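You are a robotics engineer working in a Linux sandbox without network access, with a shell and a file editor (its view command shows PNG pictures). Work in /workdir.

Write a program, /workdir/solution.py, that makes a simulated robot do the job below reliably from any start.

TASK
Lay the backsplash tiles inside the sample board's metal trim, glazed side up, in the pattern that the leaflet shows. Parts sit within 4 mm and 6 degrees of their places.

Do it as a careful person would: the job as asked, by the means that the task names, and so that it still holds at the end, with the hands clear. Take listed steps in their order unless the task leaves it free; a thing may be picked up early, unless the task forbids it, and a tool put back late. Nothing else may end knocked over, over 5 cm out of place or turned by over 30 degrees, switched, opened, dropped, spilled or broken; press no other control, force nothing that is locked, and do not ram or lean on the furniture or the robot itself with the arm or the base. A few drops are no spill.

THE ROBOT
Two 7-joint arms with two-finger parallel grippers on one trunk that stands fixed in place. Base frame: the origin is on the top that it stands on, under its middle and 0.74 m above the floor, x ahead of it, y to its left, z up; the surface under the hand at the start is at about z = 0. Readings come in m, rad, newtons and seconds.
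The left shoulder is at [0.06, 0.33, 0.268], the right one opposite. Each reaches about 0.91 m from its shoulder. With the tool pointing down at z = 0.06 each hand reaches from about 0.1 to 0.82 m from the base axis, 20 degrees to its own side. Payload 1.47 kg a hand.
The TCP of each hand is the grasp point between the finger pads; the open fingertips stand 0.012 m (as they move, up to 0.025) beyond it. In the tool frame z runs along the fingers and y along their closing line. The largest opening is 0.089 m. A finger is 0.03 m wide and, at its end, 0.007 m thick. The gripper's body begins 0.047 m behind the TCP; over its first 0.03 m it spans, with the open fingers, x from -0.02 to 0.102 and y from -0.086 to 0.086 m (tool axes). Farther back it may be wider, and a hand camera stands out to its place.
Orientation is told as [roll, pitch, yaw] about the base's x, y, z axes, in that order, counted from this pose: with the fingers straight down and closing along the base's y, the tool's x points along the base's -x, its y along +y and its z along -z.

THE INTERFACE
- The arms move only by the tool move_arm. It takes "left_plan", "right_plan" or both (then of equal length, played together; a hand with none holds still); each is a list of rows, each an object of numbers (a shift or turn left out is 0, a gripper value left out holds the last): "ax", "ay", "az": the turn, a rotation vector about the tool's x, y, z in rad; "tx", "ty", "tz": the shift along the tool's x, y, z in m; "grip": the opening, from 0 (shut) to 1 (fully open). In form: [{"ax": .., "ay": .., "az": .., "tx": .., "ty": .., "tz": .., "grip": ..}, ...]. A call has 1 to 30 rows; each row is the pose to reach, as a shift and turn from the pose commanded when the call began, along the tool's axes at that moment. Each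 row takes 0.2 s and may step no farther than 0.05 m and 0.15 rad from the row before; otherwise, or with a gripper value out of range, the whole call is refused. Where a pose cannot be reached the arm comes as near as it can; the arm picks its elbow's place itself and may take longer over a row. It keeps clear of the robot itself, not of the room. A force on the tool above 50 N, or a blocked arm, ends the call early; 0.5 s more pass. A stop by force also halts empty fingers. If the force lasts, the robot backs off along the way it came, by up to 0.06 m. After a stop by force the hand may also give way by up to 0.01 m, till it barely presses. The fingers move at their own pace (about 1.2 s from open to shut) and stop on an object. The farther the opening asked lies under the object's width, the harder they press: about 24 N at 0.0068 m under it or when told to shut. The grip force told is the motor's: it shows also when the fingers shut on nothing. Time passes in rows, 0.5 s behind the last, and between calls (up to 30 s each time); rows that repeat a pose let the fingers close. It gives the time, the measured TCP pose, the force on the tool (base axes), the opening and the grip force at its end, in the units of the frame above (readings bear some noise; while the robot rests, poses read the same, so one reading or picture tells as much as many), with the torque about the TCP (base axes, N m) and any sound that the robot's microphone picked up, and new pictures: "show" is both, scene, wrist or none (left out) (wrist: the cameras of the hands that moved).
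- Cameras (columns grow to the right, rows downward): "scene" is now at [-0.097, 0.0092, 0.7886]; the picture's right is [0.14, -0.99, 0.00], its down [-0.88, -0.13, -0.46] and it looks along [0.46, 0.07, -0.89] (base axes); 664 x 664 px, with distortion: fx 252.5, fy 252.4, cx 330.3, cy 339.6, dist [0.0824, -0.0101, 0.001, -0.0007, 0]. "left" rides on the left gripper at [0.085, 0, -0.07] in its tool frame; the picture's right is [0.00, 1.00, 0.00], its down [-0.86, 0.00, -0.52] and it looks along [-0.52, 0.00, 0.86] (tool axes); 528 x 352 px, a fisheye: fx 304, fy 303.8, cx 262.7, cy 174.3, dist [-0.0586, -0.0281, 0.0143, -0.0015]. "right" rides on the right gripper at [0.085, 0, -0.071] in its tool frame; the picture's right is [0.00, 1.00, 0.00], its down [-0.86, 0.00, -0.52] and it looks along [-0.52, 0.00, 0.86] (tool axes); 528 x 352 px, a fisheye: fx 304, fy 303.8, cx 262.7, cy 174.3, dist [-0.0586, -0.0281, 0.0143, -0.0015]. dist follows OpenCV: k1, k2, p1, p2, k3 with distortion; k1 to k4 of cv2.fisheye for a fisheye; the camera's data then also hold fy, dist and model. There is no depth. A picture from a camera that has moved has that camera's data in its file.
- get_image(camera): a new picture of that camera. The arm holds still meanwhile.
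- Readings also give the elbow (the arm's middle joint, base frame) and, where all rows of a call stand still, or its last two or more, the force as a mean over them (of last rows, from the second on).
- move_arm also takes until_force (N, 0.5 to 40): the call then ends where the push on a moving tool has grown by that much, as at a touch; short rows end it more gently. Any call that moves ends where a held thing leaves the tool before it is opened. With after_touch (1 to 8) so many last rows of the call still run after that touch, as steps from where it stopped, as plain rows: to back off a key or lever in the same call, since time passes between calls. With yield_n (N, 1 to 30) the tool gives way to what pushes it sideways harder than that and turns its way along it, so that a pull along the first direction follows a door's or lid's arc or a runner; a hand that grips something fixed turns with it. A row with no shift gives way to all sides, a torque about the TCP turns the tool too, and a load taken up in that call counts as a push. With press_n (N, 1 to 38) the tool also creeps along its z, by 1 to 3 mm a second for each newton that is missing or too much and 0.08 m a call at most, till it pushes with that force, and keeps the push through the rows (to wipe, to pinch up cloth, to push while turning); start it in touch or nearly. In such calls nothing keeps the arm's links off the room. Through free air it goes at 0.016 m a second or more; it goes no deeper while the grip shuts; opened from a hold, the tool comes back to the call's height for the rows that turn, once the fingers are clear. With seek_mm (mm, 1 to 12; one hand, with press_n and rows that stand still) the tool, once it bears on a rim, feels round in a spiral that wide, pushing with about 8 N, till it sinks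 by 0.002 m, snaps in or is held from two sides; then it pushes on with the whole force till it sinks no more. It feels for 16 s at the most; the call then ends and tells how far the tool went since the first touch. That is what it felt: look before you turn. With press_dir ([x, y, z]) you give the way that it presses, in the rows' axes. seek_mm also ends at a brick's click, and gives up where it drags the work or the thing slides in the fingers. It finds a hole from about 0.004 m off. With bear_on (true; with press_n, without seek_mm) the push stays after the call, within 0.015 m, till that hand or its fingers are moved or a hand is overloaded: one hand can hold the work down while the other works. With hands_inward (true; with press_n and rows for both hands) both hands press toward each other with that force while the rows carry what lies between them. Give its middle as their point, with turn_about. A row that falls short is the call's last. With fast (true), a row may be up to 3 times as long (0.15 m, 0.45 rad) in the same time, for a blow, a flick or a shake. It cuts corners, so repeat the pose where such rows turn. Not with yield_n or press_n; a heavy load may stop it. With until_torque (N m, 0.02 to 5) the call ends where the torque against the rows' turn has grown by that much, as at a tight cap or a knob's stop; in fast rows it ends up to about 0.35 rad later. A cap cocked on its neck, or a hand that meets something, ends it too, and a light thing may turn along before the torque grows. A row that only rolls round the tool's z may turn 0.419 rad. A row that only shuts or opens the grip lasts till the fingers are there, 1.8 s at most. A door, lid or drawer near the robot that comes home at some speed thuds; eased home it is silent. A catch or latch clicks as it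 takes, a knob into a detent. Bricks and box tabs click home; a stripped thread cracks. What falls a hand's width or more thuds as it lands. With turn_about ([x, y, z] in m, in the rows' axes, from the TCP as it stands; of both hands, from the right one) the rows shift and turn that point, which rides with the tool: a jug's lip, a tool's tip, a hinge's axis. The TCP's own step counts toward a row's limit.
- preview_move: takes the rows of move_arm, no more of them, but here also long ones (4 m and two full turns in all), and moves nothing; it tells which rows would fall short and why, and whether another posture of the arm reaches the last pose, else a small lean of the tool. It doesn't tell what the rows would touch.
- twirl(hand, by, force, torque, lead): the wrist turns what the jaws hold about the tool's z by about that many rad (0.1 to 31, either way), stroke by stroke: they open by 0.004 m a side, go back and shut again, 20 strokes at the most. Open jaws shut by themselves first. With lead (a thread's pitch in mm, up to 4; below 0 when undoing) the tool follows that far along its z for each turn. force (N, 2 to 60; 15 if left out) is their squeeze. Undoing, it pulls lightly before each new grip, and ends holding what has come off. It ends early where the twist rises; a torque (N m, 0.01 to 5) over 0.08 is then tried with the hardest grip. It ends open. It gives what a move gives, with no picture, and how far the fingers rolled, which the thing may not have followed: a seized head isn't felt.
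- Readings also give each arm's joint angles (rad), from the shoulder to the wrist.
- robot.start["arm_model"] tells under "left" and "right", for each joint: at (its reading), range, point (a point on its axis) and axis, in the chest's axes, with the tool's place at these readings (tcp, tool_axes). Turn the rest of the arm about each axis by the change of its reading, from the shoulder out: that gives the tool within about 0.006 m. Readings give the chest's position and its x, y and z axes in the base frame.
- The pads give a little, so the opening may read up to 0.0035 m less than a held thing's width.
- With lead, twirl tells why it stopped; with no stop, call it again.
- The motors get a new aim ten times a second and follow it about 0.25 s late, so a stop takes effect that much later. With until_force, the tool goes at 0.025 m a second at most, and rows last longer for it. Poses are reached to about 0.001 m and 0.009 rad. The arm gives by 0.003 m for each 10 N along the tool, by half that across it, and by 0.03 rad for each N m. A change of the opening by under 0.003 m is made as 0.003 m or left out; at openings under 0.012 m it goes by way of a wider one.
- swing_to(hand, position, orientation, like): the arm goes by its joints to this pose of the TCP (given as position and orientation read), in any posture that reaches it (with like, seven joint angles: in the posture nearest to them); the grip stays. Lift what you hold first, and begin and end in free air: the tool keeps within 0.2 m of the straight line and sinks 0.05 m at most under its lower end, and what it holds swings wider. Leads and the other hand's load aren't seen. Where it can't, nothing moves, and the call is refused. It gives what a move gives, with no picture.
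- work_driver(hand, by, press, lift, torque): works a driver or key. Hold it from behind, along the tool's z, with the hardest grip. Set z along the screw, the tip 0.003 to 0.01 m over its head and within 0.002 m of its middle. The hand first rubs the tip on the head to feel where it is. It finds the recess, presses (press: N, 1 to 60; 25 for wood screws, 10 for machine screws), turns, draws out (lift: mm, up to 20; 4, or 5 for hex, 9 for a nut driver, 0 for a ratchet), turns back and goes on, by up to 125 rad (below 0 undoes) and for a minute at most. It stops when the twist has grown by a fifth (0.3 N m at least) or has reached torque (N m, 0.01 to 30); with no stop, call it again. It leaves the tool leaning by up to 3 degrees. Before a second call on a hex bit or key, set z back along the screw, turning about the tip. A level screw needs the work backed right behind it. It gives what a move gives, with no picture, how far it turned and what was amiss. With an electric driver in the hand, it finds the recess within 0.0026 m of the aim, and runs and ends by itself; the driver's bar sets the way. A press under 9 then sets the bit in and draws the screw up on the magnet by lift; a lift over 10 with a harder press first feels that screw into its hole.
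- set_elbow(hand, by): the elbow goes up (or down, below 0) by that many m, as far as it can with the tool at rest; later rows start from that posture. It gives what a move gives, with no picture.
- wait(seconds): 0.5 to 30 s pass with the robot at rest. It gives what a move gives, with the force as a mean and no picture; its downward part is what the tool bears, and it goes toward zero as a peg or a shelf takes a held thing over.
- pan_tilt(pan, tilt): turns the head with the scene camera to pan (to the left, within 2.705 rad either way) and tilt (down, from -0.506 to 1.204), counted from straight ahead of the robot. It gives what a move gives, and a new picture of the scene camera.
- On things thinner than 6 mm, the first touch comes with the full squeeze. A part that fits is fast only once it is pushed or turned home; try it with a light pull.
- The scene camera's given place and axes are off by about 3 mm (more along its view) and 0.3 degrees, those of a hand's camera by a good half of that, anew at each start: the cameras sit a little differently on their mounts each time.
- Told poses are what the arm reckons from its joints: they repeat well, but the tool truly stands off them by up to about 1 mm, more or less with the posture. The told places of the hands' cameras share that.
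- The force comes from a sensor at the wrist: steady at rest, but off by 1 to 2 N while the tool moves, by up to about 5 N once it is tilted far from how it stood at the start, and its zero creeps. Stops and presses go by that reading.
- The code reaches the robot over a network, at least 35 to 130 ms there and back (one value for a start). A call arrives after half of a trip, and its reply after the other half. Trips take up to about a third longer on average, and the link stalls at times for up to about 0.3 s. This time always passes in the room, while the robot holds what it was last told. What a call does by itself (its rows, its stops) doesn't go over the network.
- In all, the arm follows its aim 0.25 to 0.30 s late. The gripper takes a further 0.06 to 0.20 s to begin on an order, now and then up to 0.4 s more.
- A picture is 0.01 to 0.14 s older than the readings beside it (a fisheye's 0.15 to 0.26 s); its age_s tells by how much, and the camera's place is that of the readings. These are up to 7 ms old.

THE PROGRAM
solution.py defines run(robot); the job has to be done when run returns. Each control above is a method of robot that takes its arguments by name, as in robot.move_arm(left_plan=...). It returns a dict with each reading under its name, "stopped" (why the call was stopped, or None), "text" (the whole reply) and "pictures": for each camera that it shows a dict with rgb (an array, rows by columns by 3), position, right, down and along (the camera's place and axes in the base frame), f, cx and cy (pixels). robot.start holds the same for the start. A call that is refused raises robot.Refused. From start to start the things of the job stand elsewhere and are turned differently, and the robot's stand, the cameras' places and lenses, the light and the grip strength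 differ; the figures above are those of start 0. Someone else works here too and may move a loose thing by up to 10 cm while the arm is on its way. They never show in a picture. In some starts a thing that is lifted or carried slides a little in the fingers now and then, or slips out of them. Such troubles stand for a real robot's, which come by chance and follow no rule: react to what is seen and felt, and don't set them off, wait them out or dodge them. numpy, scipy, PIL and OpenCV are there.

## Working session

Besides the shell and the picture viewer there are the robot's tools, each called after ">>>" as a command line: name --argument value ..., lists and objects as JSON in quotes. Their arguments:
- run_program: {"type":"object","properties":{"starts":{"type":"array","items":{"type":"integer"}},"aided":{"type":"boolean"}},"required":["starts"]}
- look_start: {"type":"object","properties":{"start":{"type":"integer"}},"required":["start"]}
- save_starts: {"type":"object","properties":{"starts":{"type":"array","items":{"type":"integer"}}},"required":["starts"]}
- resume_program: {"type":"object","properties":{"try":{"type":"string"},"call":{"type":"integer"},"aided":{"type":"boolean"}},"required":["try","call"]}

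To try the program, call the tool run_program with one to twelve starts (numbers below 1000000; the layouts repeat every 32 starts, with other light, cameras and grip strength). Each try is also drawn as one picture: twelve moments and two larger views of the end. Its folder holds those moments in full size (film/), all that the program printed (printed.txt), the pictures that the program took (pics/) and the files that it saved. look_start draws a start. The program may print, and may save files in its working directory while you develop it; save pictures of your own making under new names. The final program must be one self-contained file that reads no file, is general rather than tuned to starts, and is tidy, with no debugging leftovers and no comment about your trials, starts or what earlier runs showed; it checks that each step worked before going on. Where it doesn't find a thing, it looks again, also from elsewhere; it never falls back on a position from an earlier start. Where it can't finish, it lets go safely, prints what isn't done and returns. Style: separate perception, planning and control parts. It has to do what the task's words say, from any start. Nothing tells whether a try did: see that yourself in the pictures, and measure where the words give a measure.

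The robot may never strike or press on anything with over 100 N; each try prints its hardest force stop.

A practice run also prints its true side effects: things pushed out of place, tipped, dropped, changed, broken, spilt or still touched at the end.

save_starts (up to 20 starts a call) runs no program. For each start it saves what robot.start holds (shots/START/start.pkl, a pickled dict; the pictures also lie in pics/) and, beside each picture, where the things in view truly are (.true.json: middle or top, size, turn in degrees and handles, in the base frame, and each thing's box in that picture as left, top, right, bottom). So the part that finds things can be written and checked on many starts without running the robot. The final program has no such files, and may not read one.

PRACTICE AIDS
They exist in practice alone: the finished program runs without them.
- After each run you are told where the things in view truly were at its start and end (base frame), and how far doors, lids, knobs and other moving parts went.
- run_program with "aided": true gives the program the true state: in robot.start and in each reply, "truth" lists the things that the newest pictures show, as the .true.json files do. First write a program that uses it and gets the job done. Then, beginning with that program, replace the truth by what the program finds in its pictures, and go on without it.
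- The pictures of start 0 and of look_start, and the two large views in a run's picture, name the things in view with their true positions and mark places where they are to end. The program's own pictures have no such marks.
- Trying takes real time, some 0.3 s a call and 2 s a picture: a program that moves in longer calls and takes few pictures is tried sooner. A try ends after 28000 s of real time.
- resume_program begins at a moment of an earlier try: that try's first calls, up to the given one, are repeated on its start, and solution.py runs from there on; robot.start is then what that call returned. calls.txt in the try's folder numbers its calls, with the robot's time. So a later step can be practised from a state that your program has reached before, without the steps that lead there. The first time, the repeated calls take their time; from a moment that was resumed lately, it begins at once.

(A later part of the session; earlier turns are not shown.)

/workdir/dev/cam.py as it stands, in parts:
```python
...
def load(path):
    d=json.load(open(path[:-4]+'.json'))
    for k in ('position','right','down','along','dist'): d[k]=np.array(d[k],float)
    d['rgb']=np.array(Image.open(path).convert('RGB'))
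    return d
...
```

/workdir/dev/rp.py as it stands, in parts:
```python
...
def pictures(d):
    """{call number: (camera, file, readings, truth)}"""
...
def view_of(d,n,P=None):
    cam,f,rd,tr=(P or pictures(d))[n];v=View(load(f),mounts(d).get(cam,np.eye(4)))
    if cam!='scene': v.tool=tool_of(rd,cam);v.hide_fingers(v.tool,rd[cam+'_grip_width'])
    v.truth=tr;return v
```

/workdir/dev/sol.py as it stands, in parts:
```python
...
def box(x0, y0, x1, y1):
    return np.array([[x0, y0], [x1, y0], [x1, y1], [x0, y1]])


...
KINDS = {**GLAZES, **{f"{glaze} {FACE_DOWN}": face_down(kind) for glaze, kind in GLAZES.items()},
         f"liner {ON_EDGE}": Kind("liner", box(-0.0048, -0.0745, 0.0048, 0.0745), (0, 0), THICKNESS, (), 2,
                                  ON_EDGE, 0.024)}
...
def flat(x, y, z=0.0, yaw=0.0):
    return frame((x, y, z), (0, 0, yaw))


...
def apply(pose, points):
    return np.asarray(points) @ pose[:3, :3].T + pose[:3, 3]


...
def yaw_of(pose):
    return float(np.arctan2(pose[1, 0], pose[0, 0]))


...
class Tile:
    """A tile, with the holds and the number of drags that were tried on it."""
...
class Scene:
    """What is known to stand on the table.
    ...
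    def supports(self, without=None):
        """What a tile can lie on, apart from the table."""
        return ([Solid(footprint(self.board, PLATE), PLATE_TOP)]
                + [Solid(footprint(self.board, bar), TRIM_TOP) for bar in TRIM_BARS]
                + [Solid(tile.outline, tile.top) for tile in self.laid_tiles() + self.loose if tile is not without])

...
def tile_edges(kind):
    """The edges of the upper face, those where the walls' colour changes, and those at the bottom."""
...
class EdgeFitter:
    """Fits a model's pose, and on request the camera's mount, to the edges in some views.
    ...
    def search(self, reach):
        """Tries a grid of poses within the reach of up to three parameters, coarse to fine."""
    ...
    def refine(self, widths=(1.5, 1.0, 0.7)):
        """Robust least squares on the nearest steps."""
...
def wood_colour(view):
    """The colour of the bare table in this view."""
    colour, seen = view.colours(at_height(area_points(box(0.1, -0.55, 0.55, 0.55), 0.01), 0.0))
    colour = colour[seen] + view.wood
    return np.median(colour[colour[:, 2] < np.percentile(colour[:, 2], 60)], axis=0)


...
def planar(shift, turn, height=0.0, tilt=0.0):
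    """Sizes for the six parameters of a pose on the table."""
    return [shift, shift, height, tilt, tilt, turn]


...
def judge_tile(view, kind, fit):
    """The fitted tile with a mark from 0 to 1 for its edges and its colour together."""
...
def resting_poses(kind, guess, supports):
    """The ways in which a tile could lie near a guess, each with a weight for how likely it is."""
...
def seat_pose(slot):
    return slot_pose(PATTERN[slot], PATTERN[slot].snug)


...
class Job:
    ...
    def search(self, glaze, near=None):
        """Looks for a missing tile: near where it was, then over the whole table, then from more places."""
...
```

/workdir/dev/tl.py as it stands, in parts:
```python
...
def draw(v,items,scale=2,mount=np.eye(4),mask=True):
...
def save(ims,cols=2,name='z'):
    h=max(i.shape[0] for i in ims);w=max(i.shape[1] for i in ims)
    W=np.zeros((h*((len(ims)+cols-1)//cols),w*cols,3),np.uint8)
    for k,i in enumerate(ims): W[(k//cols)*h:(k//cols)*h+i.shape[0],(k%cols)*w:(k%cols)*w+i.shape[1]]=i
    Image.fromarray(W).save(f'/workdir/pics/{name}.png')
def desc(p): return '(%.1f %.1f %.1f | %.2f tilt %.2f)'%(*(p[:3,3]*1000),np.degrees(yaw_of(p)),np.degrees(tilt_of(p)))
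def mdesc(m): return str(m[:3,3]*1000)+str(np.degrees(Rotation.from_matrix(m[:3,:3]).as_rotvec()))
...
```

View /workdir/pics/sheet.png

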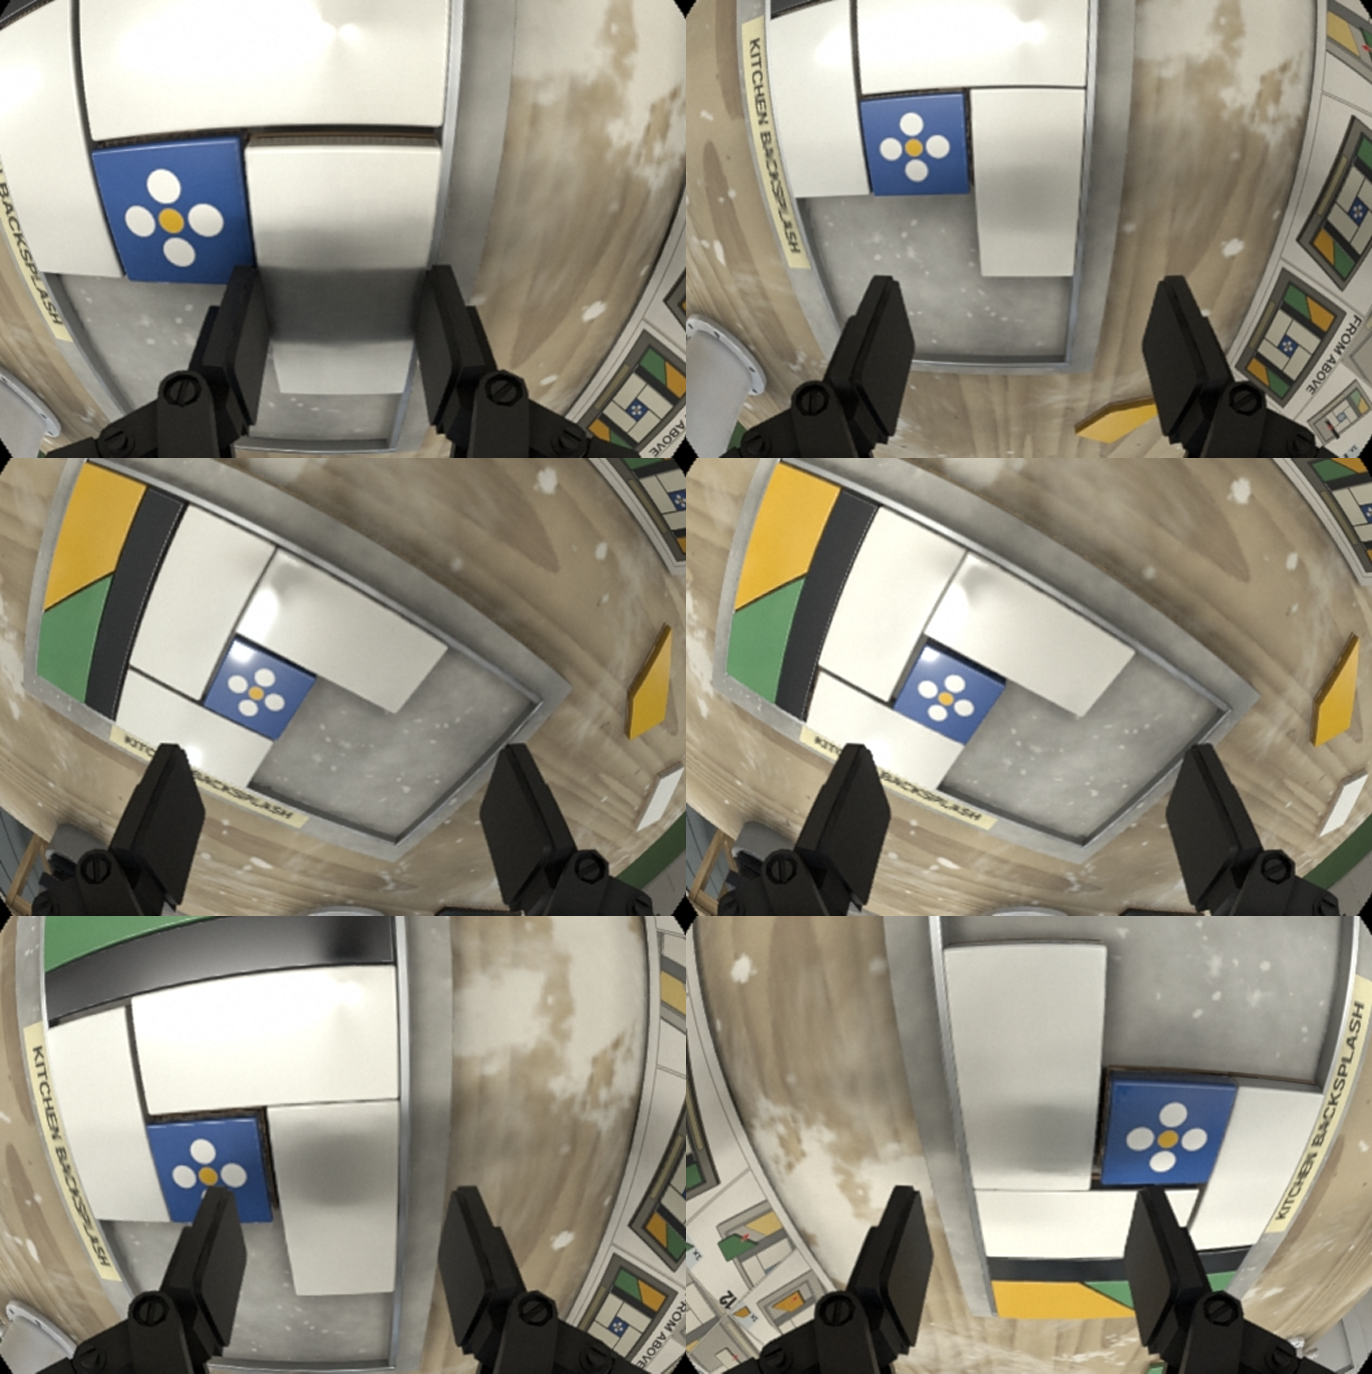

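```bash
cd /workdir/dev; cat > t40.py <<'E'
import glob,re,collections,numpy as np
R=[]
for f in sorted(glob.glob('../keep/r1[589]/*/trace.txt')+glob.glob('../keep/r2[034]/*/trace.txt')):
    T=open(f).read();L=T.split('\n')
    m=re.findall(r'calibrate_hand  -> Fit\((\S+) (\S+) (\S+) \| (\S+) t(\S+)\) mount \[(.*?)\]',T)
    if len(m)<2: continue
    a,b=[np.array(x[:4],float) for x in m[:2]]
    zs={'left':[],'right':[]}
    for i,l in enumerate(L):
        if l.strip().startswith('seat '):
            j=i+1
            while L[j].startswith('   '):
                mm=re.search(r'stop: .*got \[(.*?)\] F \[(.*?)\].* w 0.0 ',L[j])
                if mm: zs[l.split()[1]].append(float(mm[1].split(',')[2])*1000-56.5);break
                j+=1
    R.append((np.hypot(*(a-b)[:2]),f[8:-10],(a-b).round(1),*['%.1f'%np.mean(z) if z else '-' for z in zs.values()],m[0][5],'|',m[1][5]))
for r in sorted(R,key=lambda r:-r[0])[:14]: print('%.1f'%r[0],*r[1:])
print(len(R),np.percentile([r[0] for r in R],[25,50,75,90]))
E
python3 t40.py; sed -n 1,34p ../keep/r24/119/trace.txt | cut -c1-260; sed -n 187,199p ../keep/r24/119/trace.txt | cut -c1-260;  python3 - <<'E'
import json
L=json.load(open('/workdir/keep/r24/119/log.json'))
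for n in (168,176,180,195,200,375): 
    r=L[n-1]['reply'];print(n,r.get('left_joint angles'),r.get('right_joint angles'),r.get('chest position'),r.get('chest axes'))
print(L[194]['reply']['text'])
E
```

```text
4.6 r24/119 [4.6 0.1 0.1 0.6] -0.3 -2.5 -2.1  1.6  3.9 | -1.1  3.3  3.4
2.7 r20/50 [0.5 2.7 0.  0.3] -0.2 -0.8 0.6 1.  2.1 |  1.4 -0.7  1.2
2.7 r19/41 [ 2.5 -1.1  0.2 -0.2] -0.2 -0.3 -1.3 -2.5  5.8 | -0.7  1.3  2.1
2.6 r23/90 [-1.9 -1.8  0.2  0.2] -0.3 -0.0  2.  -0.1  4.5 |  0.7  1.6 -3.4
2.4 r18/22 [ 0.4 -2.4 -0.  -0.1] -0.0 -0.0  0.2  1.5 -1.6 | 0.2 0.7 1.3
2.4 r24/110 [0.1 2.4 0.  0.1] -0.6 -0.1 -0.2  2.7  3.5 |  1.2 -1.3 -0.7
2.3 r24/111 [-1.7  1.6 -0.1 -0.1] -0.5 -0.0  0.3  1.2 -1.9 | -0.9  1.7  3.1
2.3 r20/46 [-2.   1.2 -0.1 -0. ] -0.6 -0.0 -0.8  2.6 -4.3 | 0.7 1.8 0.4
2.2 r23/94 [ 1.8 -1.3  0.  -0.1] 0.4 -0.1  0.8 -0.3 -0.9 | -0.3  3.   0.9
2.2 r20/44 [ 0.2  2.2 -0.1  0.1] -0.3 -0.3 1.8 2.  2.2 |  2.8 -0.2  3.1
2.1 r20/48 [-1.5  1.4  0.1 -0.2] -0.4 -0.7 -0.2  0.2  5.5 | -1.4  0.5 -0.7
2.0 r20/55 [ 2.  -0.4 -0.1  0.3] 0.1 0.1  1.3 -0.2 -4.  | -1.2 -0.4  2.2
2.0 r15/14 [-0.1 -2.  -0.   0.2] -0.0 -0.1 -1.2 -0.6 -1.8 |  1.  -0.1  1.7
2.0 r18/20 [-1.4  1.4  0.  -0.1] -0.3 -0.6 -0.1  1.2  1.4 |  2.8 -0.1  0.5
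68 [0.90652397 1.35089392 1.7729414  2.33302358]
#2 swing_to left [0.456, 0.002, 0.136, 1.833, 0.0, 1.307, -2.55] -> [-0.387, -0.611, -0.01, 2.293, -0.003, 1.459, 0.003] 3.7s time_s: 4.7 left_position: [0.3365, 0.447, 0.3302] left_orie
#4 swing_to right [1.269, -0.764, -0.749, 2.272, -0.494, 1.497, -2.417] -> [-0.389, -0.611, -0.007, 2.295, -0.005, 1.456, 0.003] 3.5s time_s: 9.2 left_position: [0.3366, 0.4469, 0.3301] left_ori
#5 picture scene t 9.2
#6 picture left t 9.2
#7 picture right t 9.2
find_board  -> (358.1 -104.9 0.0 | -89.84 t0.0)
find_leaflet  -> (589.8 -109.2 0.0 | -89.89 t0.0)
find_table  -> [[-0.06  -0.73 ]
 [ 0.78  -0.73 ]
 [ 0.78   0.515]
 [-0.06   0.515]]
calibrate left
 #10 swing_to left [-0.234, -0.702, 0.251, 2.429, 0.161, 1.403, 0.251] -> [0.101, -0.674, 0.003, 2.435, 0.003, 1.386, 0.424] 1.2s time_s: 14.9 left_position: [0.3424, 0.2994, 0.2946] left_or
 #12 swing_to left [0.307, 0.131, 0.648, 1.97, -0.086, 1.07, 1.555] -> [1.002, 0.11, -0.077, 1.969, 0.017, 1.07, 1.48] 2.4s time_s: 20.7 left_position: [0.3567, -0.0669, 0.2075] left_o
 #14 picture left t 21.9
 #16 picture left t 25.2
 #18 picture left t 28.5
 calibrate_hand  -> Fit(355.7 -99.3 0.1 | -89.75 t0.0) mount [-2.1  1.6  3.9][ 0.1 -0.  -0. ] q0.82
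-> True
calibrate right
 #21 picture right t 41.5
 #23 picture right t 44.8
 #25 picture right t 48.0
 calibrate_hand  -> Fit(351.1 -99.4 0.0 | -90.36 t0.1) mount [-1.1  3.3  3.4][0.1 0.2 0.1] q0.77
-> True
#27 set_elbow right [-0.049, -0.679, -0.389, 2.293, -0.239, 1.492, 0.267] -> [-0.164, -0.654, -0.311, 2.297, -0.185, 1.477, 0.208] 1.0s time_s: 54.1 left_position: [0.3086, 0.4991, 0.3312] left_or
#28 picture scene t 54.1
#29 picture scene t 54.1
find_leaflet  -> (580.7 -102.6 -0.0 | -90.62 t0.0)
#30 picture scene t 54.1
#31 picture left t 54.1
#32 picture right t 54.1
choose_tiles  -> [white(425.2 -560.6 12.0 | 134.26 t0.0)q0.98, white(392.0 133.2 12.0 | 77.71 t0.0)q0.98, white(292.8 -350.3 12.0 | 136.20 t0.0)q0.98, liner(376.3 291.6 12.0 | 79.75 t0.0)q0.97, flower(505.7 -37.0 12.0 | 78.65 t0.0)q0.96, liner(157.5 -486.9 12.
fill 0
fill 6
 #172 set_elbow right [-0.164, -0.654, -0.311, 2.297, -0.185, 1.477, 0.208] -> [-0.415, -0.62, -0.136, 2.3, -0.075, 1.457, 0.086] 1.1s time_s: 236.5 left_position: [0.3064, 0.4987, 0.331] left_or
 carry right Carry right white(292.8 -350.3 12.0 | 136.20 t0.0)q0.98 hold(0.0 0.0 18.6 | -90.00 t0.0) o0.063 c0.00 to(406.6 -124.2 32.0 | -179.81 t0.0) slot 6
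  pick right white(292.8 -350.3 12.0 | 136.20 t0.0)q0.98 [(0.0 0.0 18.6 | -90.00 t0.0), 0.063, 0.0]
   #175 picture right t 240.0
   update white (292.8 -350.3 12.0 | 136.20 t0.0) -> white(294.1 -351.7 12.0 | 135.91 t0.0)q0.91 on board 
   settle 2 [ 0.2  1.1 -0.1][ 0.1  0.2 -0.2] -> [ 0.6 -0.6  0. ][ 0.1  0.2 -0.2]
  -> (-0.6 0.0 19.5 | -90.00 t0.0)
  insert right white(294.1 -351.7 12.0 | 135.91 t0.0)q0.98 (-0.6 0.0 19.5 | -90.00 t0.0) 6
   #182 picture right t 250.5
   refit_held . white (407.1 -124.8 58.3 | -179.73 t0.1) -> (405.4 -123.3 59.1 | -179.84 t0.1)
   refit_board  -> (351.8 -100.1 0.0 | -90.31 t0.0)
   entry [2.1 0. ] after []
168 [0.579, 0.44, 0.407, 2.037, -0.262, 0.707, -0.414] [-0.164, -0.654, -0.311, 2.297, -0.185, 1.477, 0.208] [0.0001, 0.0, 0.2681] [[1.0, 0.0, 0.0], [0.0, 1.0, 0.0], [0.0, 0.0, 1.0]]
176 [-0.37, -0.628, -0.164, 2.295, -0.098, 1.466, 0.11] [0.073, -0.337, -0.237, 3.068, -0.188, 0.407, -0.782] [0.0001, 0.0, 0.2681] [[1.0, 0.0, 0.0], [0.0, 1.0, 0.0], [0.0, 0.0, 1.0]]
180 [-0.37, -0.628, -0.164, 2.295, -0.098, 1.468, 0.11] [0.068, -0.429, -0.225, 3.068, -0.188, 0.499, -0.775] [0.0001, 0.0, 0.2681] [[1.0, 0.0, 0.0], [0.0, 1.0, 0.0], [0.0, 0.0, 1.0]]
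195 [-0.37, -0.628, -0.164, 2.295, -0.098, 1.466, 0.11] [0.545, 0.101, -0.009, 2.498, 0.003, 0.545, -1.033] [0.0001, 0.0, 0.2681] [[1.0, 0.0, 0.0], [0.0, 1.0, 0.0], [0.0, 0.0, 1.0]]
200 [-0.37, -0.628, -0.164, 2.295, -0.098, 1.466, 0.11] [0.548, 0.094, -0.009, 2.508, 0.0, 0.541, -1.569] [0.0001, 0.0, 0.2681] [[1.0, 0.0, 0.0], [0.0, 1.0, 0.0], [0.0, 0.0, 1.0]]
375 [-0.283, -0.628, -0.227, 2.29, -0.133, 1.471, 0.152] [-0.112, 0.138, -0.431, 2.377, 0.098, 0.639, 1.758] [0.0001, 0.0, 0.2681] [[1.0, -0.0001, 0.0], [0.0001, 1.0, 0.0], [0.0, 0.0, 1.0]]
time_s: 264.7
left_position: [0.3064, 0.4987, 0.331]
left_orientation: [-0.001, 0.002, -2.54]
left_wrist_force: [0.1, -0.3, 0.0]
left_wrist_torque: [0.05, 0.01, -0.01]
left_grip_width: 0.0888
left_grasp_force: 0.0
left_joint angles: [-0.37, -0.628, -0.164, 2.295, -0.098, 1.466, 0.11]
left_elbow: [-0.065, 0.291, 0.5349]
right_position: [0.4044, -0.1249, 0.054]
right_orientation: [-0.002, 0.0, -1.574]
right_wrist_force: [0.3, -0.3, 0.9]
right_wrist_torque: [0.05, 0.05, 0.01]
right_grip_width: 0.0
right_grasp_force: 21.9
right_joint angles: [0.545, 0.101, -0.009, 2.498, 0.003, 0.545, -1.033]
right_elbow: [0.1299, -0.2879, 0.554]
right joints allow a turn about the tool's z of: [4.189, -2.094]
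chest position: [0.0001, 0.0, 0.2681]
chest axes: [[1.0, 0.0, 0.0], [0.0, 1.0, 0.0], [0.0, 0.0, 1.0]]
head pan, tilt: [-0.265, 1.164]
stopped in row 7 (right hand): the force on the tool changed by as much as was asked; the commanded pose now lies on the row's line, as far along as the tool got
```

```bash
cd /workdir/dev; cat tl.py; sed -n 1,104p p2a_core.py | sed -n 1,60p; sed -n '/^def free_shifts/,/^def clearances/p' p3b_steps.py; tail -12 ../keep/r24/102/calls.txt | cut -c1-150
```

```text
from sol import *
import sol, glob, pickle, json
from cam import load
from truth import truth
from PIL import Image
np.set_printoptions(precision=2,suppress=True,linewidth=160)
CAM_IN_TOOL=frame((0.085,0,-0.0705),np.array([[0,1,0],[-0.856,0,-0.517],[-0.517,0,0.856]]).T)
def wview(f,opening=0.0887,mount=np.eye(4)):
    v=View(load(f) if isinstance(f,str) else f,mount); v.tool=v.told@inverse(CAM_IN_TOOL); v.hide_fingers(v.tool,opening); return v
def draw(v,items,scale=2,mount=np.eye(4),mask=True):
    im=cv2.resize(v.rgb.astype(np.uint8),None,fx=scale,fy=scale,interpolation=cv2.INTER_CUBIC)
    if mask:
        cs,_=cv2.findContours(cv2.resize(v.hidden,None,fx=scale,fy=scale,interpolation=cv2.INTER_NEAREST),cv2.RETR_LIST,cv2.CHAIN_APPROX_NONE); cv2.drawContours(im,cs,-1,(0,90,255),1)
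    for edges,pose in items:
        s=EdgeSamples(v,v.pose@mount,v.hidden,list(enumerate(edges)),pose,2)
        sc,_=s.match(np.zeros(len(s.points)),1.0)
        for p,q in zip(s.pixels,sc):
            x,y=np.round((p+0.5)*scale-0.5).astype(int); cv2.circle(im,(int(x),int(y)),1,(0,255,0) if q>0.4 else (255,0,0),-1)
    return im
def save(ims,cols=2,name='z'):
    h=max(i.shape[0] for i in ims);w=max(i.shape[1] for i in ims)
    W=np.zeros((h*((len(ims)+cols-1)//cols),w*cols,3),np.uint8)
    for k,i in enumerate(ims): W[(k//cols)*h:(k//cols)*h+i.shape[0],(k%cols)*w:(k%cols)*w+i.shape[1]]=i
    Image.fromarray(W).save(f'/workdir/pics/{name}.png')
def desc(p): return '(%.1f %.1f %.1f | %.2f tilt %.2f)'%(*(p[:3,3]*1000),np.degrees(yaw_of(p)),np.degrees(tilt_of(p)))
def mdesc(m): return str(m[:3,3]*1000)+str(np.degrees(Rotation.from_matrix(m[:3,:3]).as_rotvec()))
def edge_res(views,edges,fit):
    R={}
    for v in views:
        s=EdgeSamples(v,v.pose@fit.mount,v.hidden,list(enumerate(edges)),fit.pose,4)
        if not len(s.points): continue
        sc,mi=s.match(np.zeros(len(s.points)),1.5)
        inw=np.array([edges[e].inward for e in s.edge])
        g=((v.project(apply(fit.pose,s.points+1e-3*inw),v.pose@fit.mount)-s.pixels)*s.normal).sum(1)
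        for e in set(s.edge):
            k=(s.edge==e)&(sc>0.3)
            if k.sum()>3: R.setdefault(int(e),[]).append(round(float(np.median(mi[k]/g[k])),2))
    return dict(sorted(R.items()))
# ----------------------------------------------------------------------------
# Perception: pictures and edge fitting
# ----------------------------------------------------------------------------


SHEET = frame(turn=(np.pi / 2 - LEAFLET_LEAN, 0, 0))


class View:
    """A picture with its camera model and a mask of what hides the table in it."""

    def __init__(self, picture, mount=np.eye(4)):
        self.rgb = np.asarray(picture["rgb"], np.float32)
        axes = np.column_stack([picture[name] for name in ("right", "down", "along")])
        self.told = frame(picture["position"], Rotation.from_matrix(axes).as_matrix())
        self.pose = self.told @ mount
        self.focal = np.array([picture["f"], picture.get("fy", picture["f"])])
        self.centre = np.array([picture["cx"], picture["cy"]])
        self.dist = np.asarray(picture.get("dist", np.zeros(5)), float)
        self.fisheye = picture.get("model") == "fisheye"
        red, green, blue = cv2.split(self.rgb)
        self.channels = [(red + green + blue) / 3, 0.9 * (red - green), 0.9 * (blue - green)]
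        self.hidden = np.zeros(self.rgb.shape[:2], np.uint8)
        if self.fisheye:
            rows, columns = np.indices(self.hidden.shape)
            self.hidden[np.hypot(columns - self.centre[0], rows - self.centre[1]) > 292] = 1
        self.wood = np.zeros(3)

    @property
    def origin(self):
        return self.pose[:3, 3]

    def at_level(self, point, z):
        """Where the line of sight to a point meets a height."""
        ray = point - self.origin
        return self.origin + ray * (z - self.origin[2]) / ray[2]

    def project(self, points, pose=None):
        x, y, z = np.moveaxis(apply(inverse(self.pose if pose is None else pose), points), -1, 0)
        k = self.dist
        if self.fisheye:
            radius = np.hypot(x, y) + 1e-12
            angle = np.minimum(np.arctan2(radius, z), 1.5)
            a2 = angle * angle
            gain = angle * (1 + a2 * (k[0] + a2 * (k[1] + a2 * (k[2] + a2 * k[3])))) / radius
            u, v = x * gain, y * gain
        else:
            z = np.maximum(z, np.hypot(x, y) / 2.2 + 1e-9)
            x, y = x / z, y / z
            r2 = x * x + y * y
            gain = 1 + r2 * (k[0] + r2 * (k[1] + r2 * k[4]))
            u = x * gain + 2 * k[2] * x * y + k[3] * (r2 + 2 * x * x)
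            v = y * gain + k[2] * (r2 + 2 * y * y) + 2 * k[3] * x * y
        return np.stack([u, v], axis=-1) * self.focal + self.centre

    def cover(self, mask, corners, grow=0):
        """Marks the convex body with these corners in a mask."""
        corners = np.asarray(corners)
        between = np.concatenate([corners[:, None] * t + corners[None] * (1 - t) for t in (0.25, 0.5, 1.0)])
        pixels = self.project(between.reshape(-1, 3)).round().astype(np.int32)
def free_shifts(scene, tile):
    """Shifts by which a tile can be slid, each with a cost for its length and for what it grazes, the best first."""
    bottom = tile.corners[:, 2].min()
    shifts = np.array([length * np.array([np.cos(angle), np.sin(angle)])
                       for length in np.arange(0.02, 0.29, 0.015) for angle in np.arange(32) * np.pi / 16])
    costs = np.linalg.norm(shifts, axis=1)
    for wall in scene.solids(tile):
        if wall.top > bottom + 0.003:
            now = gap_between(tile.outline, wall.outline)
            gaps = gap_between(tile.outline, wall.outline, np.linspace(0.1 * shifts, shifts, 10)).min(axis=0)
            bump = 0.1 if wall.top < PLATE_TOP - 0.003 else np.inf
            costs += 6 * np.maximum(0, min(now, 0.015) - gaps) + np.where(gaps < min(now, 0.004) - 0.001, bump, 0)
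    return [(costs[i], shifts[i]) for i in np.argsort(costs)
            if costs[i] < np.inf and on_table(scene, tile.outline + shifts[i])]


def topplings(scene, chains, tile, without):
    """Pushes that tip a tile from its edge onto a face, at best onto its back, each with its cost."""
    solids, options = scene.solids(without), []
    for sign, heading, (side, chain) in product((1, -1), (np.pi / 2, -np.pi / 2), chains.items()):
        fallen = footprint(tile.pose @ flat(sign * 0.018, 0), GLAZES[tile.glaze].outline)
        room = min((gap_between(fallen, solid.outline) for solid in solids if solid.top > tile.top - 0.02), default=1.0)
        start, end = (apply(tile.pose, (sign * x, 0, z)) for x, z in ((-0.022, -0.008), (0.008, -0.002)))
        swept = footprint(tile.pose @ flat(sign * -0.007, 0), box(-0.025, -0.018, 0.025, 0.018))
        free = all(solid.top < start[2] - 0.002 or gap_between(swept, solid.outline) > 0 for solid in solids)
        tools = [hand_pose(tip + (0, 0, tip_reach(0.0)), yaw_of(tile.pose) + heading) for tip in (start, end)]
        strains = [strain(chain, scene, tool) for tool in tools]
        if room > 0.003 and free and None not in strains:
            options.append((sum(strains) + 3 * (sign < 0), Toppling(side, tile, *tools)))
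    return options


def offer_pose(scene, chain, held):
    """Where a hand holds a tile out to the other one: between the arms, fingers level and the camera on top."""
    poses = [hand_pose((x, 0.02 * chain.side, MEETING_HEIGHT - held[0, 3]), -chain.side * np.pi / 2) @ TO_LEVEL
             for x in (0.36, 0.32, 0.28)]
    return max(poses, key=lambda pose: min(0.07, hand_room(scene, pose)))


def upright(tool):
    """The pose with the fingers down, for a hand that is pitched toward its camera."""
    x, y, _ = tool[:3, 1]
    return hand_pose(tool[:3, 3], np.arctan2(y, x) + np.pi / 2)


def counter_grip(kind, held):
    """The grip on a held tile from its other face, beside the fingers that hold it, in their tool's frame."""
    x, _, z = apply(held, (0, np.mean(KINDS[kind].grips), -THICKNESS))
    return frame((2 * x, 0, z + tip_reach(KINDS[kind].width) - DEEP_GRIP), (np.pi, 0, 0))


def drags_to_free(scene, chains, tile):
    """Drags that bring a tile to where it can be taken, or else a bit away from the arms' feet."""
    options, halfway = [], []
    for cost, shift in free_shifts(scene, tile):
        moved = Tile(tile.kind, resting_pose(tile.kind, shifted(tile.pose, (*shift, 0)), scene.supports(tile)))
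        taking = least_cost(topplings(scene, chains, moved, tile) if tile.lie == ON_EDGE
                            else takings(scene, chains, moved, tile, 0.015))
        gain = scene.from_feet(moved) - scene.from_feet(tile)
        if taking < np.inf:
            options += [(cost + 0.15 * taking + extra, drag) for extra, drag in
                        sorted(touches(scene, chains, tile, shift), key=lambda option: option[0])[:4]]
        elif gain > 0.03 and len(halfway) < 20:
            halfway += [(cost - 2 * gain + extra, drag) for extra, drag in touches(scene, chains, tile, shift)]
        if len(options) >= 40:
            break
    return cheapest(options, 20) + cheapest(halfway, 10)


def clearances(scene, slot, shifts):
667 1079.7 s move_arm
668 1080.9 s set_elbow
669 1081.0 s get_image
670 1084.2 s move_arm
671 1084.3 s preview_move
672 1086.1 s move_arm
673 1087.3 s set_elbow
674 1087.4 s get_image
675 1088.3 s preview_move
676 1092.7 s move_arm
677 1092.8 s get_image
678 1099.5 s move_arm
```

```bash
cd /workdir/dev; cat > t41.py <<'E'
from rp import *
d='../keep/r24/102';P=pictures(d)
T=open(d+'/trace.txt').read()
b=re.findall(r'refit_board  -> \((\S+) (\S+) \S+ \| (\S+)',T)[-1];board=flat(float(b[0])/1e3,float(b[1])/1e3,0,np.radians(float(b[2])))
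sc=Scene(board,flat(0.6,0,0,-1.57),box(-0.06,-0.7,0.78,0.7),[np.array([0.06,0.33]),np.array([0.06,-0.33])])
sc.laid={i:seat_pose(i) for i in range(10)}
woods={}
def vw(n):
    v=view_of(d,n,P);cam=P[n][0]
    if cam not in woods:
        k=min(m for m in P if P[m][0]==cam);woods[cam]=wood_colour(view_of(d,k,P))
    v.wood=woods[cam];return v
if __name__=='__main__':
  g=flat(0.1607,0.2072,0.0299,np.radians(-49))
  for r,w in resting_poses('green',g,sc.supports()): print('rest',desc(r),mdesc(flat(0,0,0,-yaw_of(r))@r))
  r0=resting_poses('green',g,sc.supports())[0][0]
  vs=[vw(n) for n in (361,366,369,387)]
  f=EdgeFitter(vs,tile_edges('green'),r0,planar(0.01,0.2,0.005,0.2)).search(planar(0.005,0.1)).refine((4,3,2,1.5,1,0.7))
  print('joint',desc(f.pose),mdesc(flat(0,0,0,-yaw_of(f.pose))@f.pose),f.quality,apply(f.pose,(*KINDS['green'].middle,-0.006))*1000)
  print(Tile('green',f.pose).corners*1000)
  for v in vs:
    ft=EdgeFitter([v],tile_edges('green'),f.pose,planar(0.002,0.02,0.001,0.02)).refine();print(desc(ft.pose),judge_tile(v,'green',ft).quality,ft.support)
  save([draw(v,[(tile_edges('green'),f.pose)],3)[350:900,500:1200] for v in vs])
E
python3 t41.py
```

```text
rest (160.7 207.2 31.6 | -49.59 tilt 20.86) [-53.59 256.68  31.56][20.61 -3.2   0.58]
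rest (157.2 207.2 30.9 | -49.00 tilt 21.36) [-53.24 254.58  30.93][21.36 -0.   -0.  ]
rest (160.7 207.2 44.0 | -49.00 tilt 0.00) [-50.95 257.22  44.  ][0. 0. 0.]
joint (160.0 207.7 28.9 | -48.78 tilt 20.85) [-50.88 257.21  28.88][ 15.67 -13.75   1.9 ] 0.8095770872183603 [156.39 198.36  21.05]
[[110.83 192.11  10.08]
 [142.18 156.32  21.8 ]
 [209.07 223.39  47.68]
 [144.35 225.71  23.05]
 [115.1  192.17  -1.13]
 [146.45 156.38  10.59]
 [213.35 223.46  36.47]
 [148.62 225.78  11.83]]
(160.0 207.5 29.1 | -48.67 tilt 20.82) 0.816900842196661 [0.79 0.93 0.83 0.81  nan 0.91  nan  nan  nan 0.87  nan  nan]
(159.9 207.5 28.8 | -48.69 tilt 20.79) 0.8188686067670197 [0.83 0.87 0.79 0.83  nan 0.93  nan  nan  nan 0.92  nan  nan]
(159.9 208.3 28.7 | -48.84 tilt 20.86) 0.8308714788766418 [0.85 0.93 0.8  0.85  nan 0.85  nan  nan  nan 0.86  nan  nan]
(161.0 209.4 29.1 | -48.83 tilt 21.16) 0.8590705896139359 [0.84 0.93 0.87 0.86  nan 0.95  nan  nan  nan 0.94  nan  nan]
```

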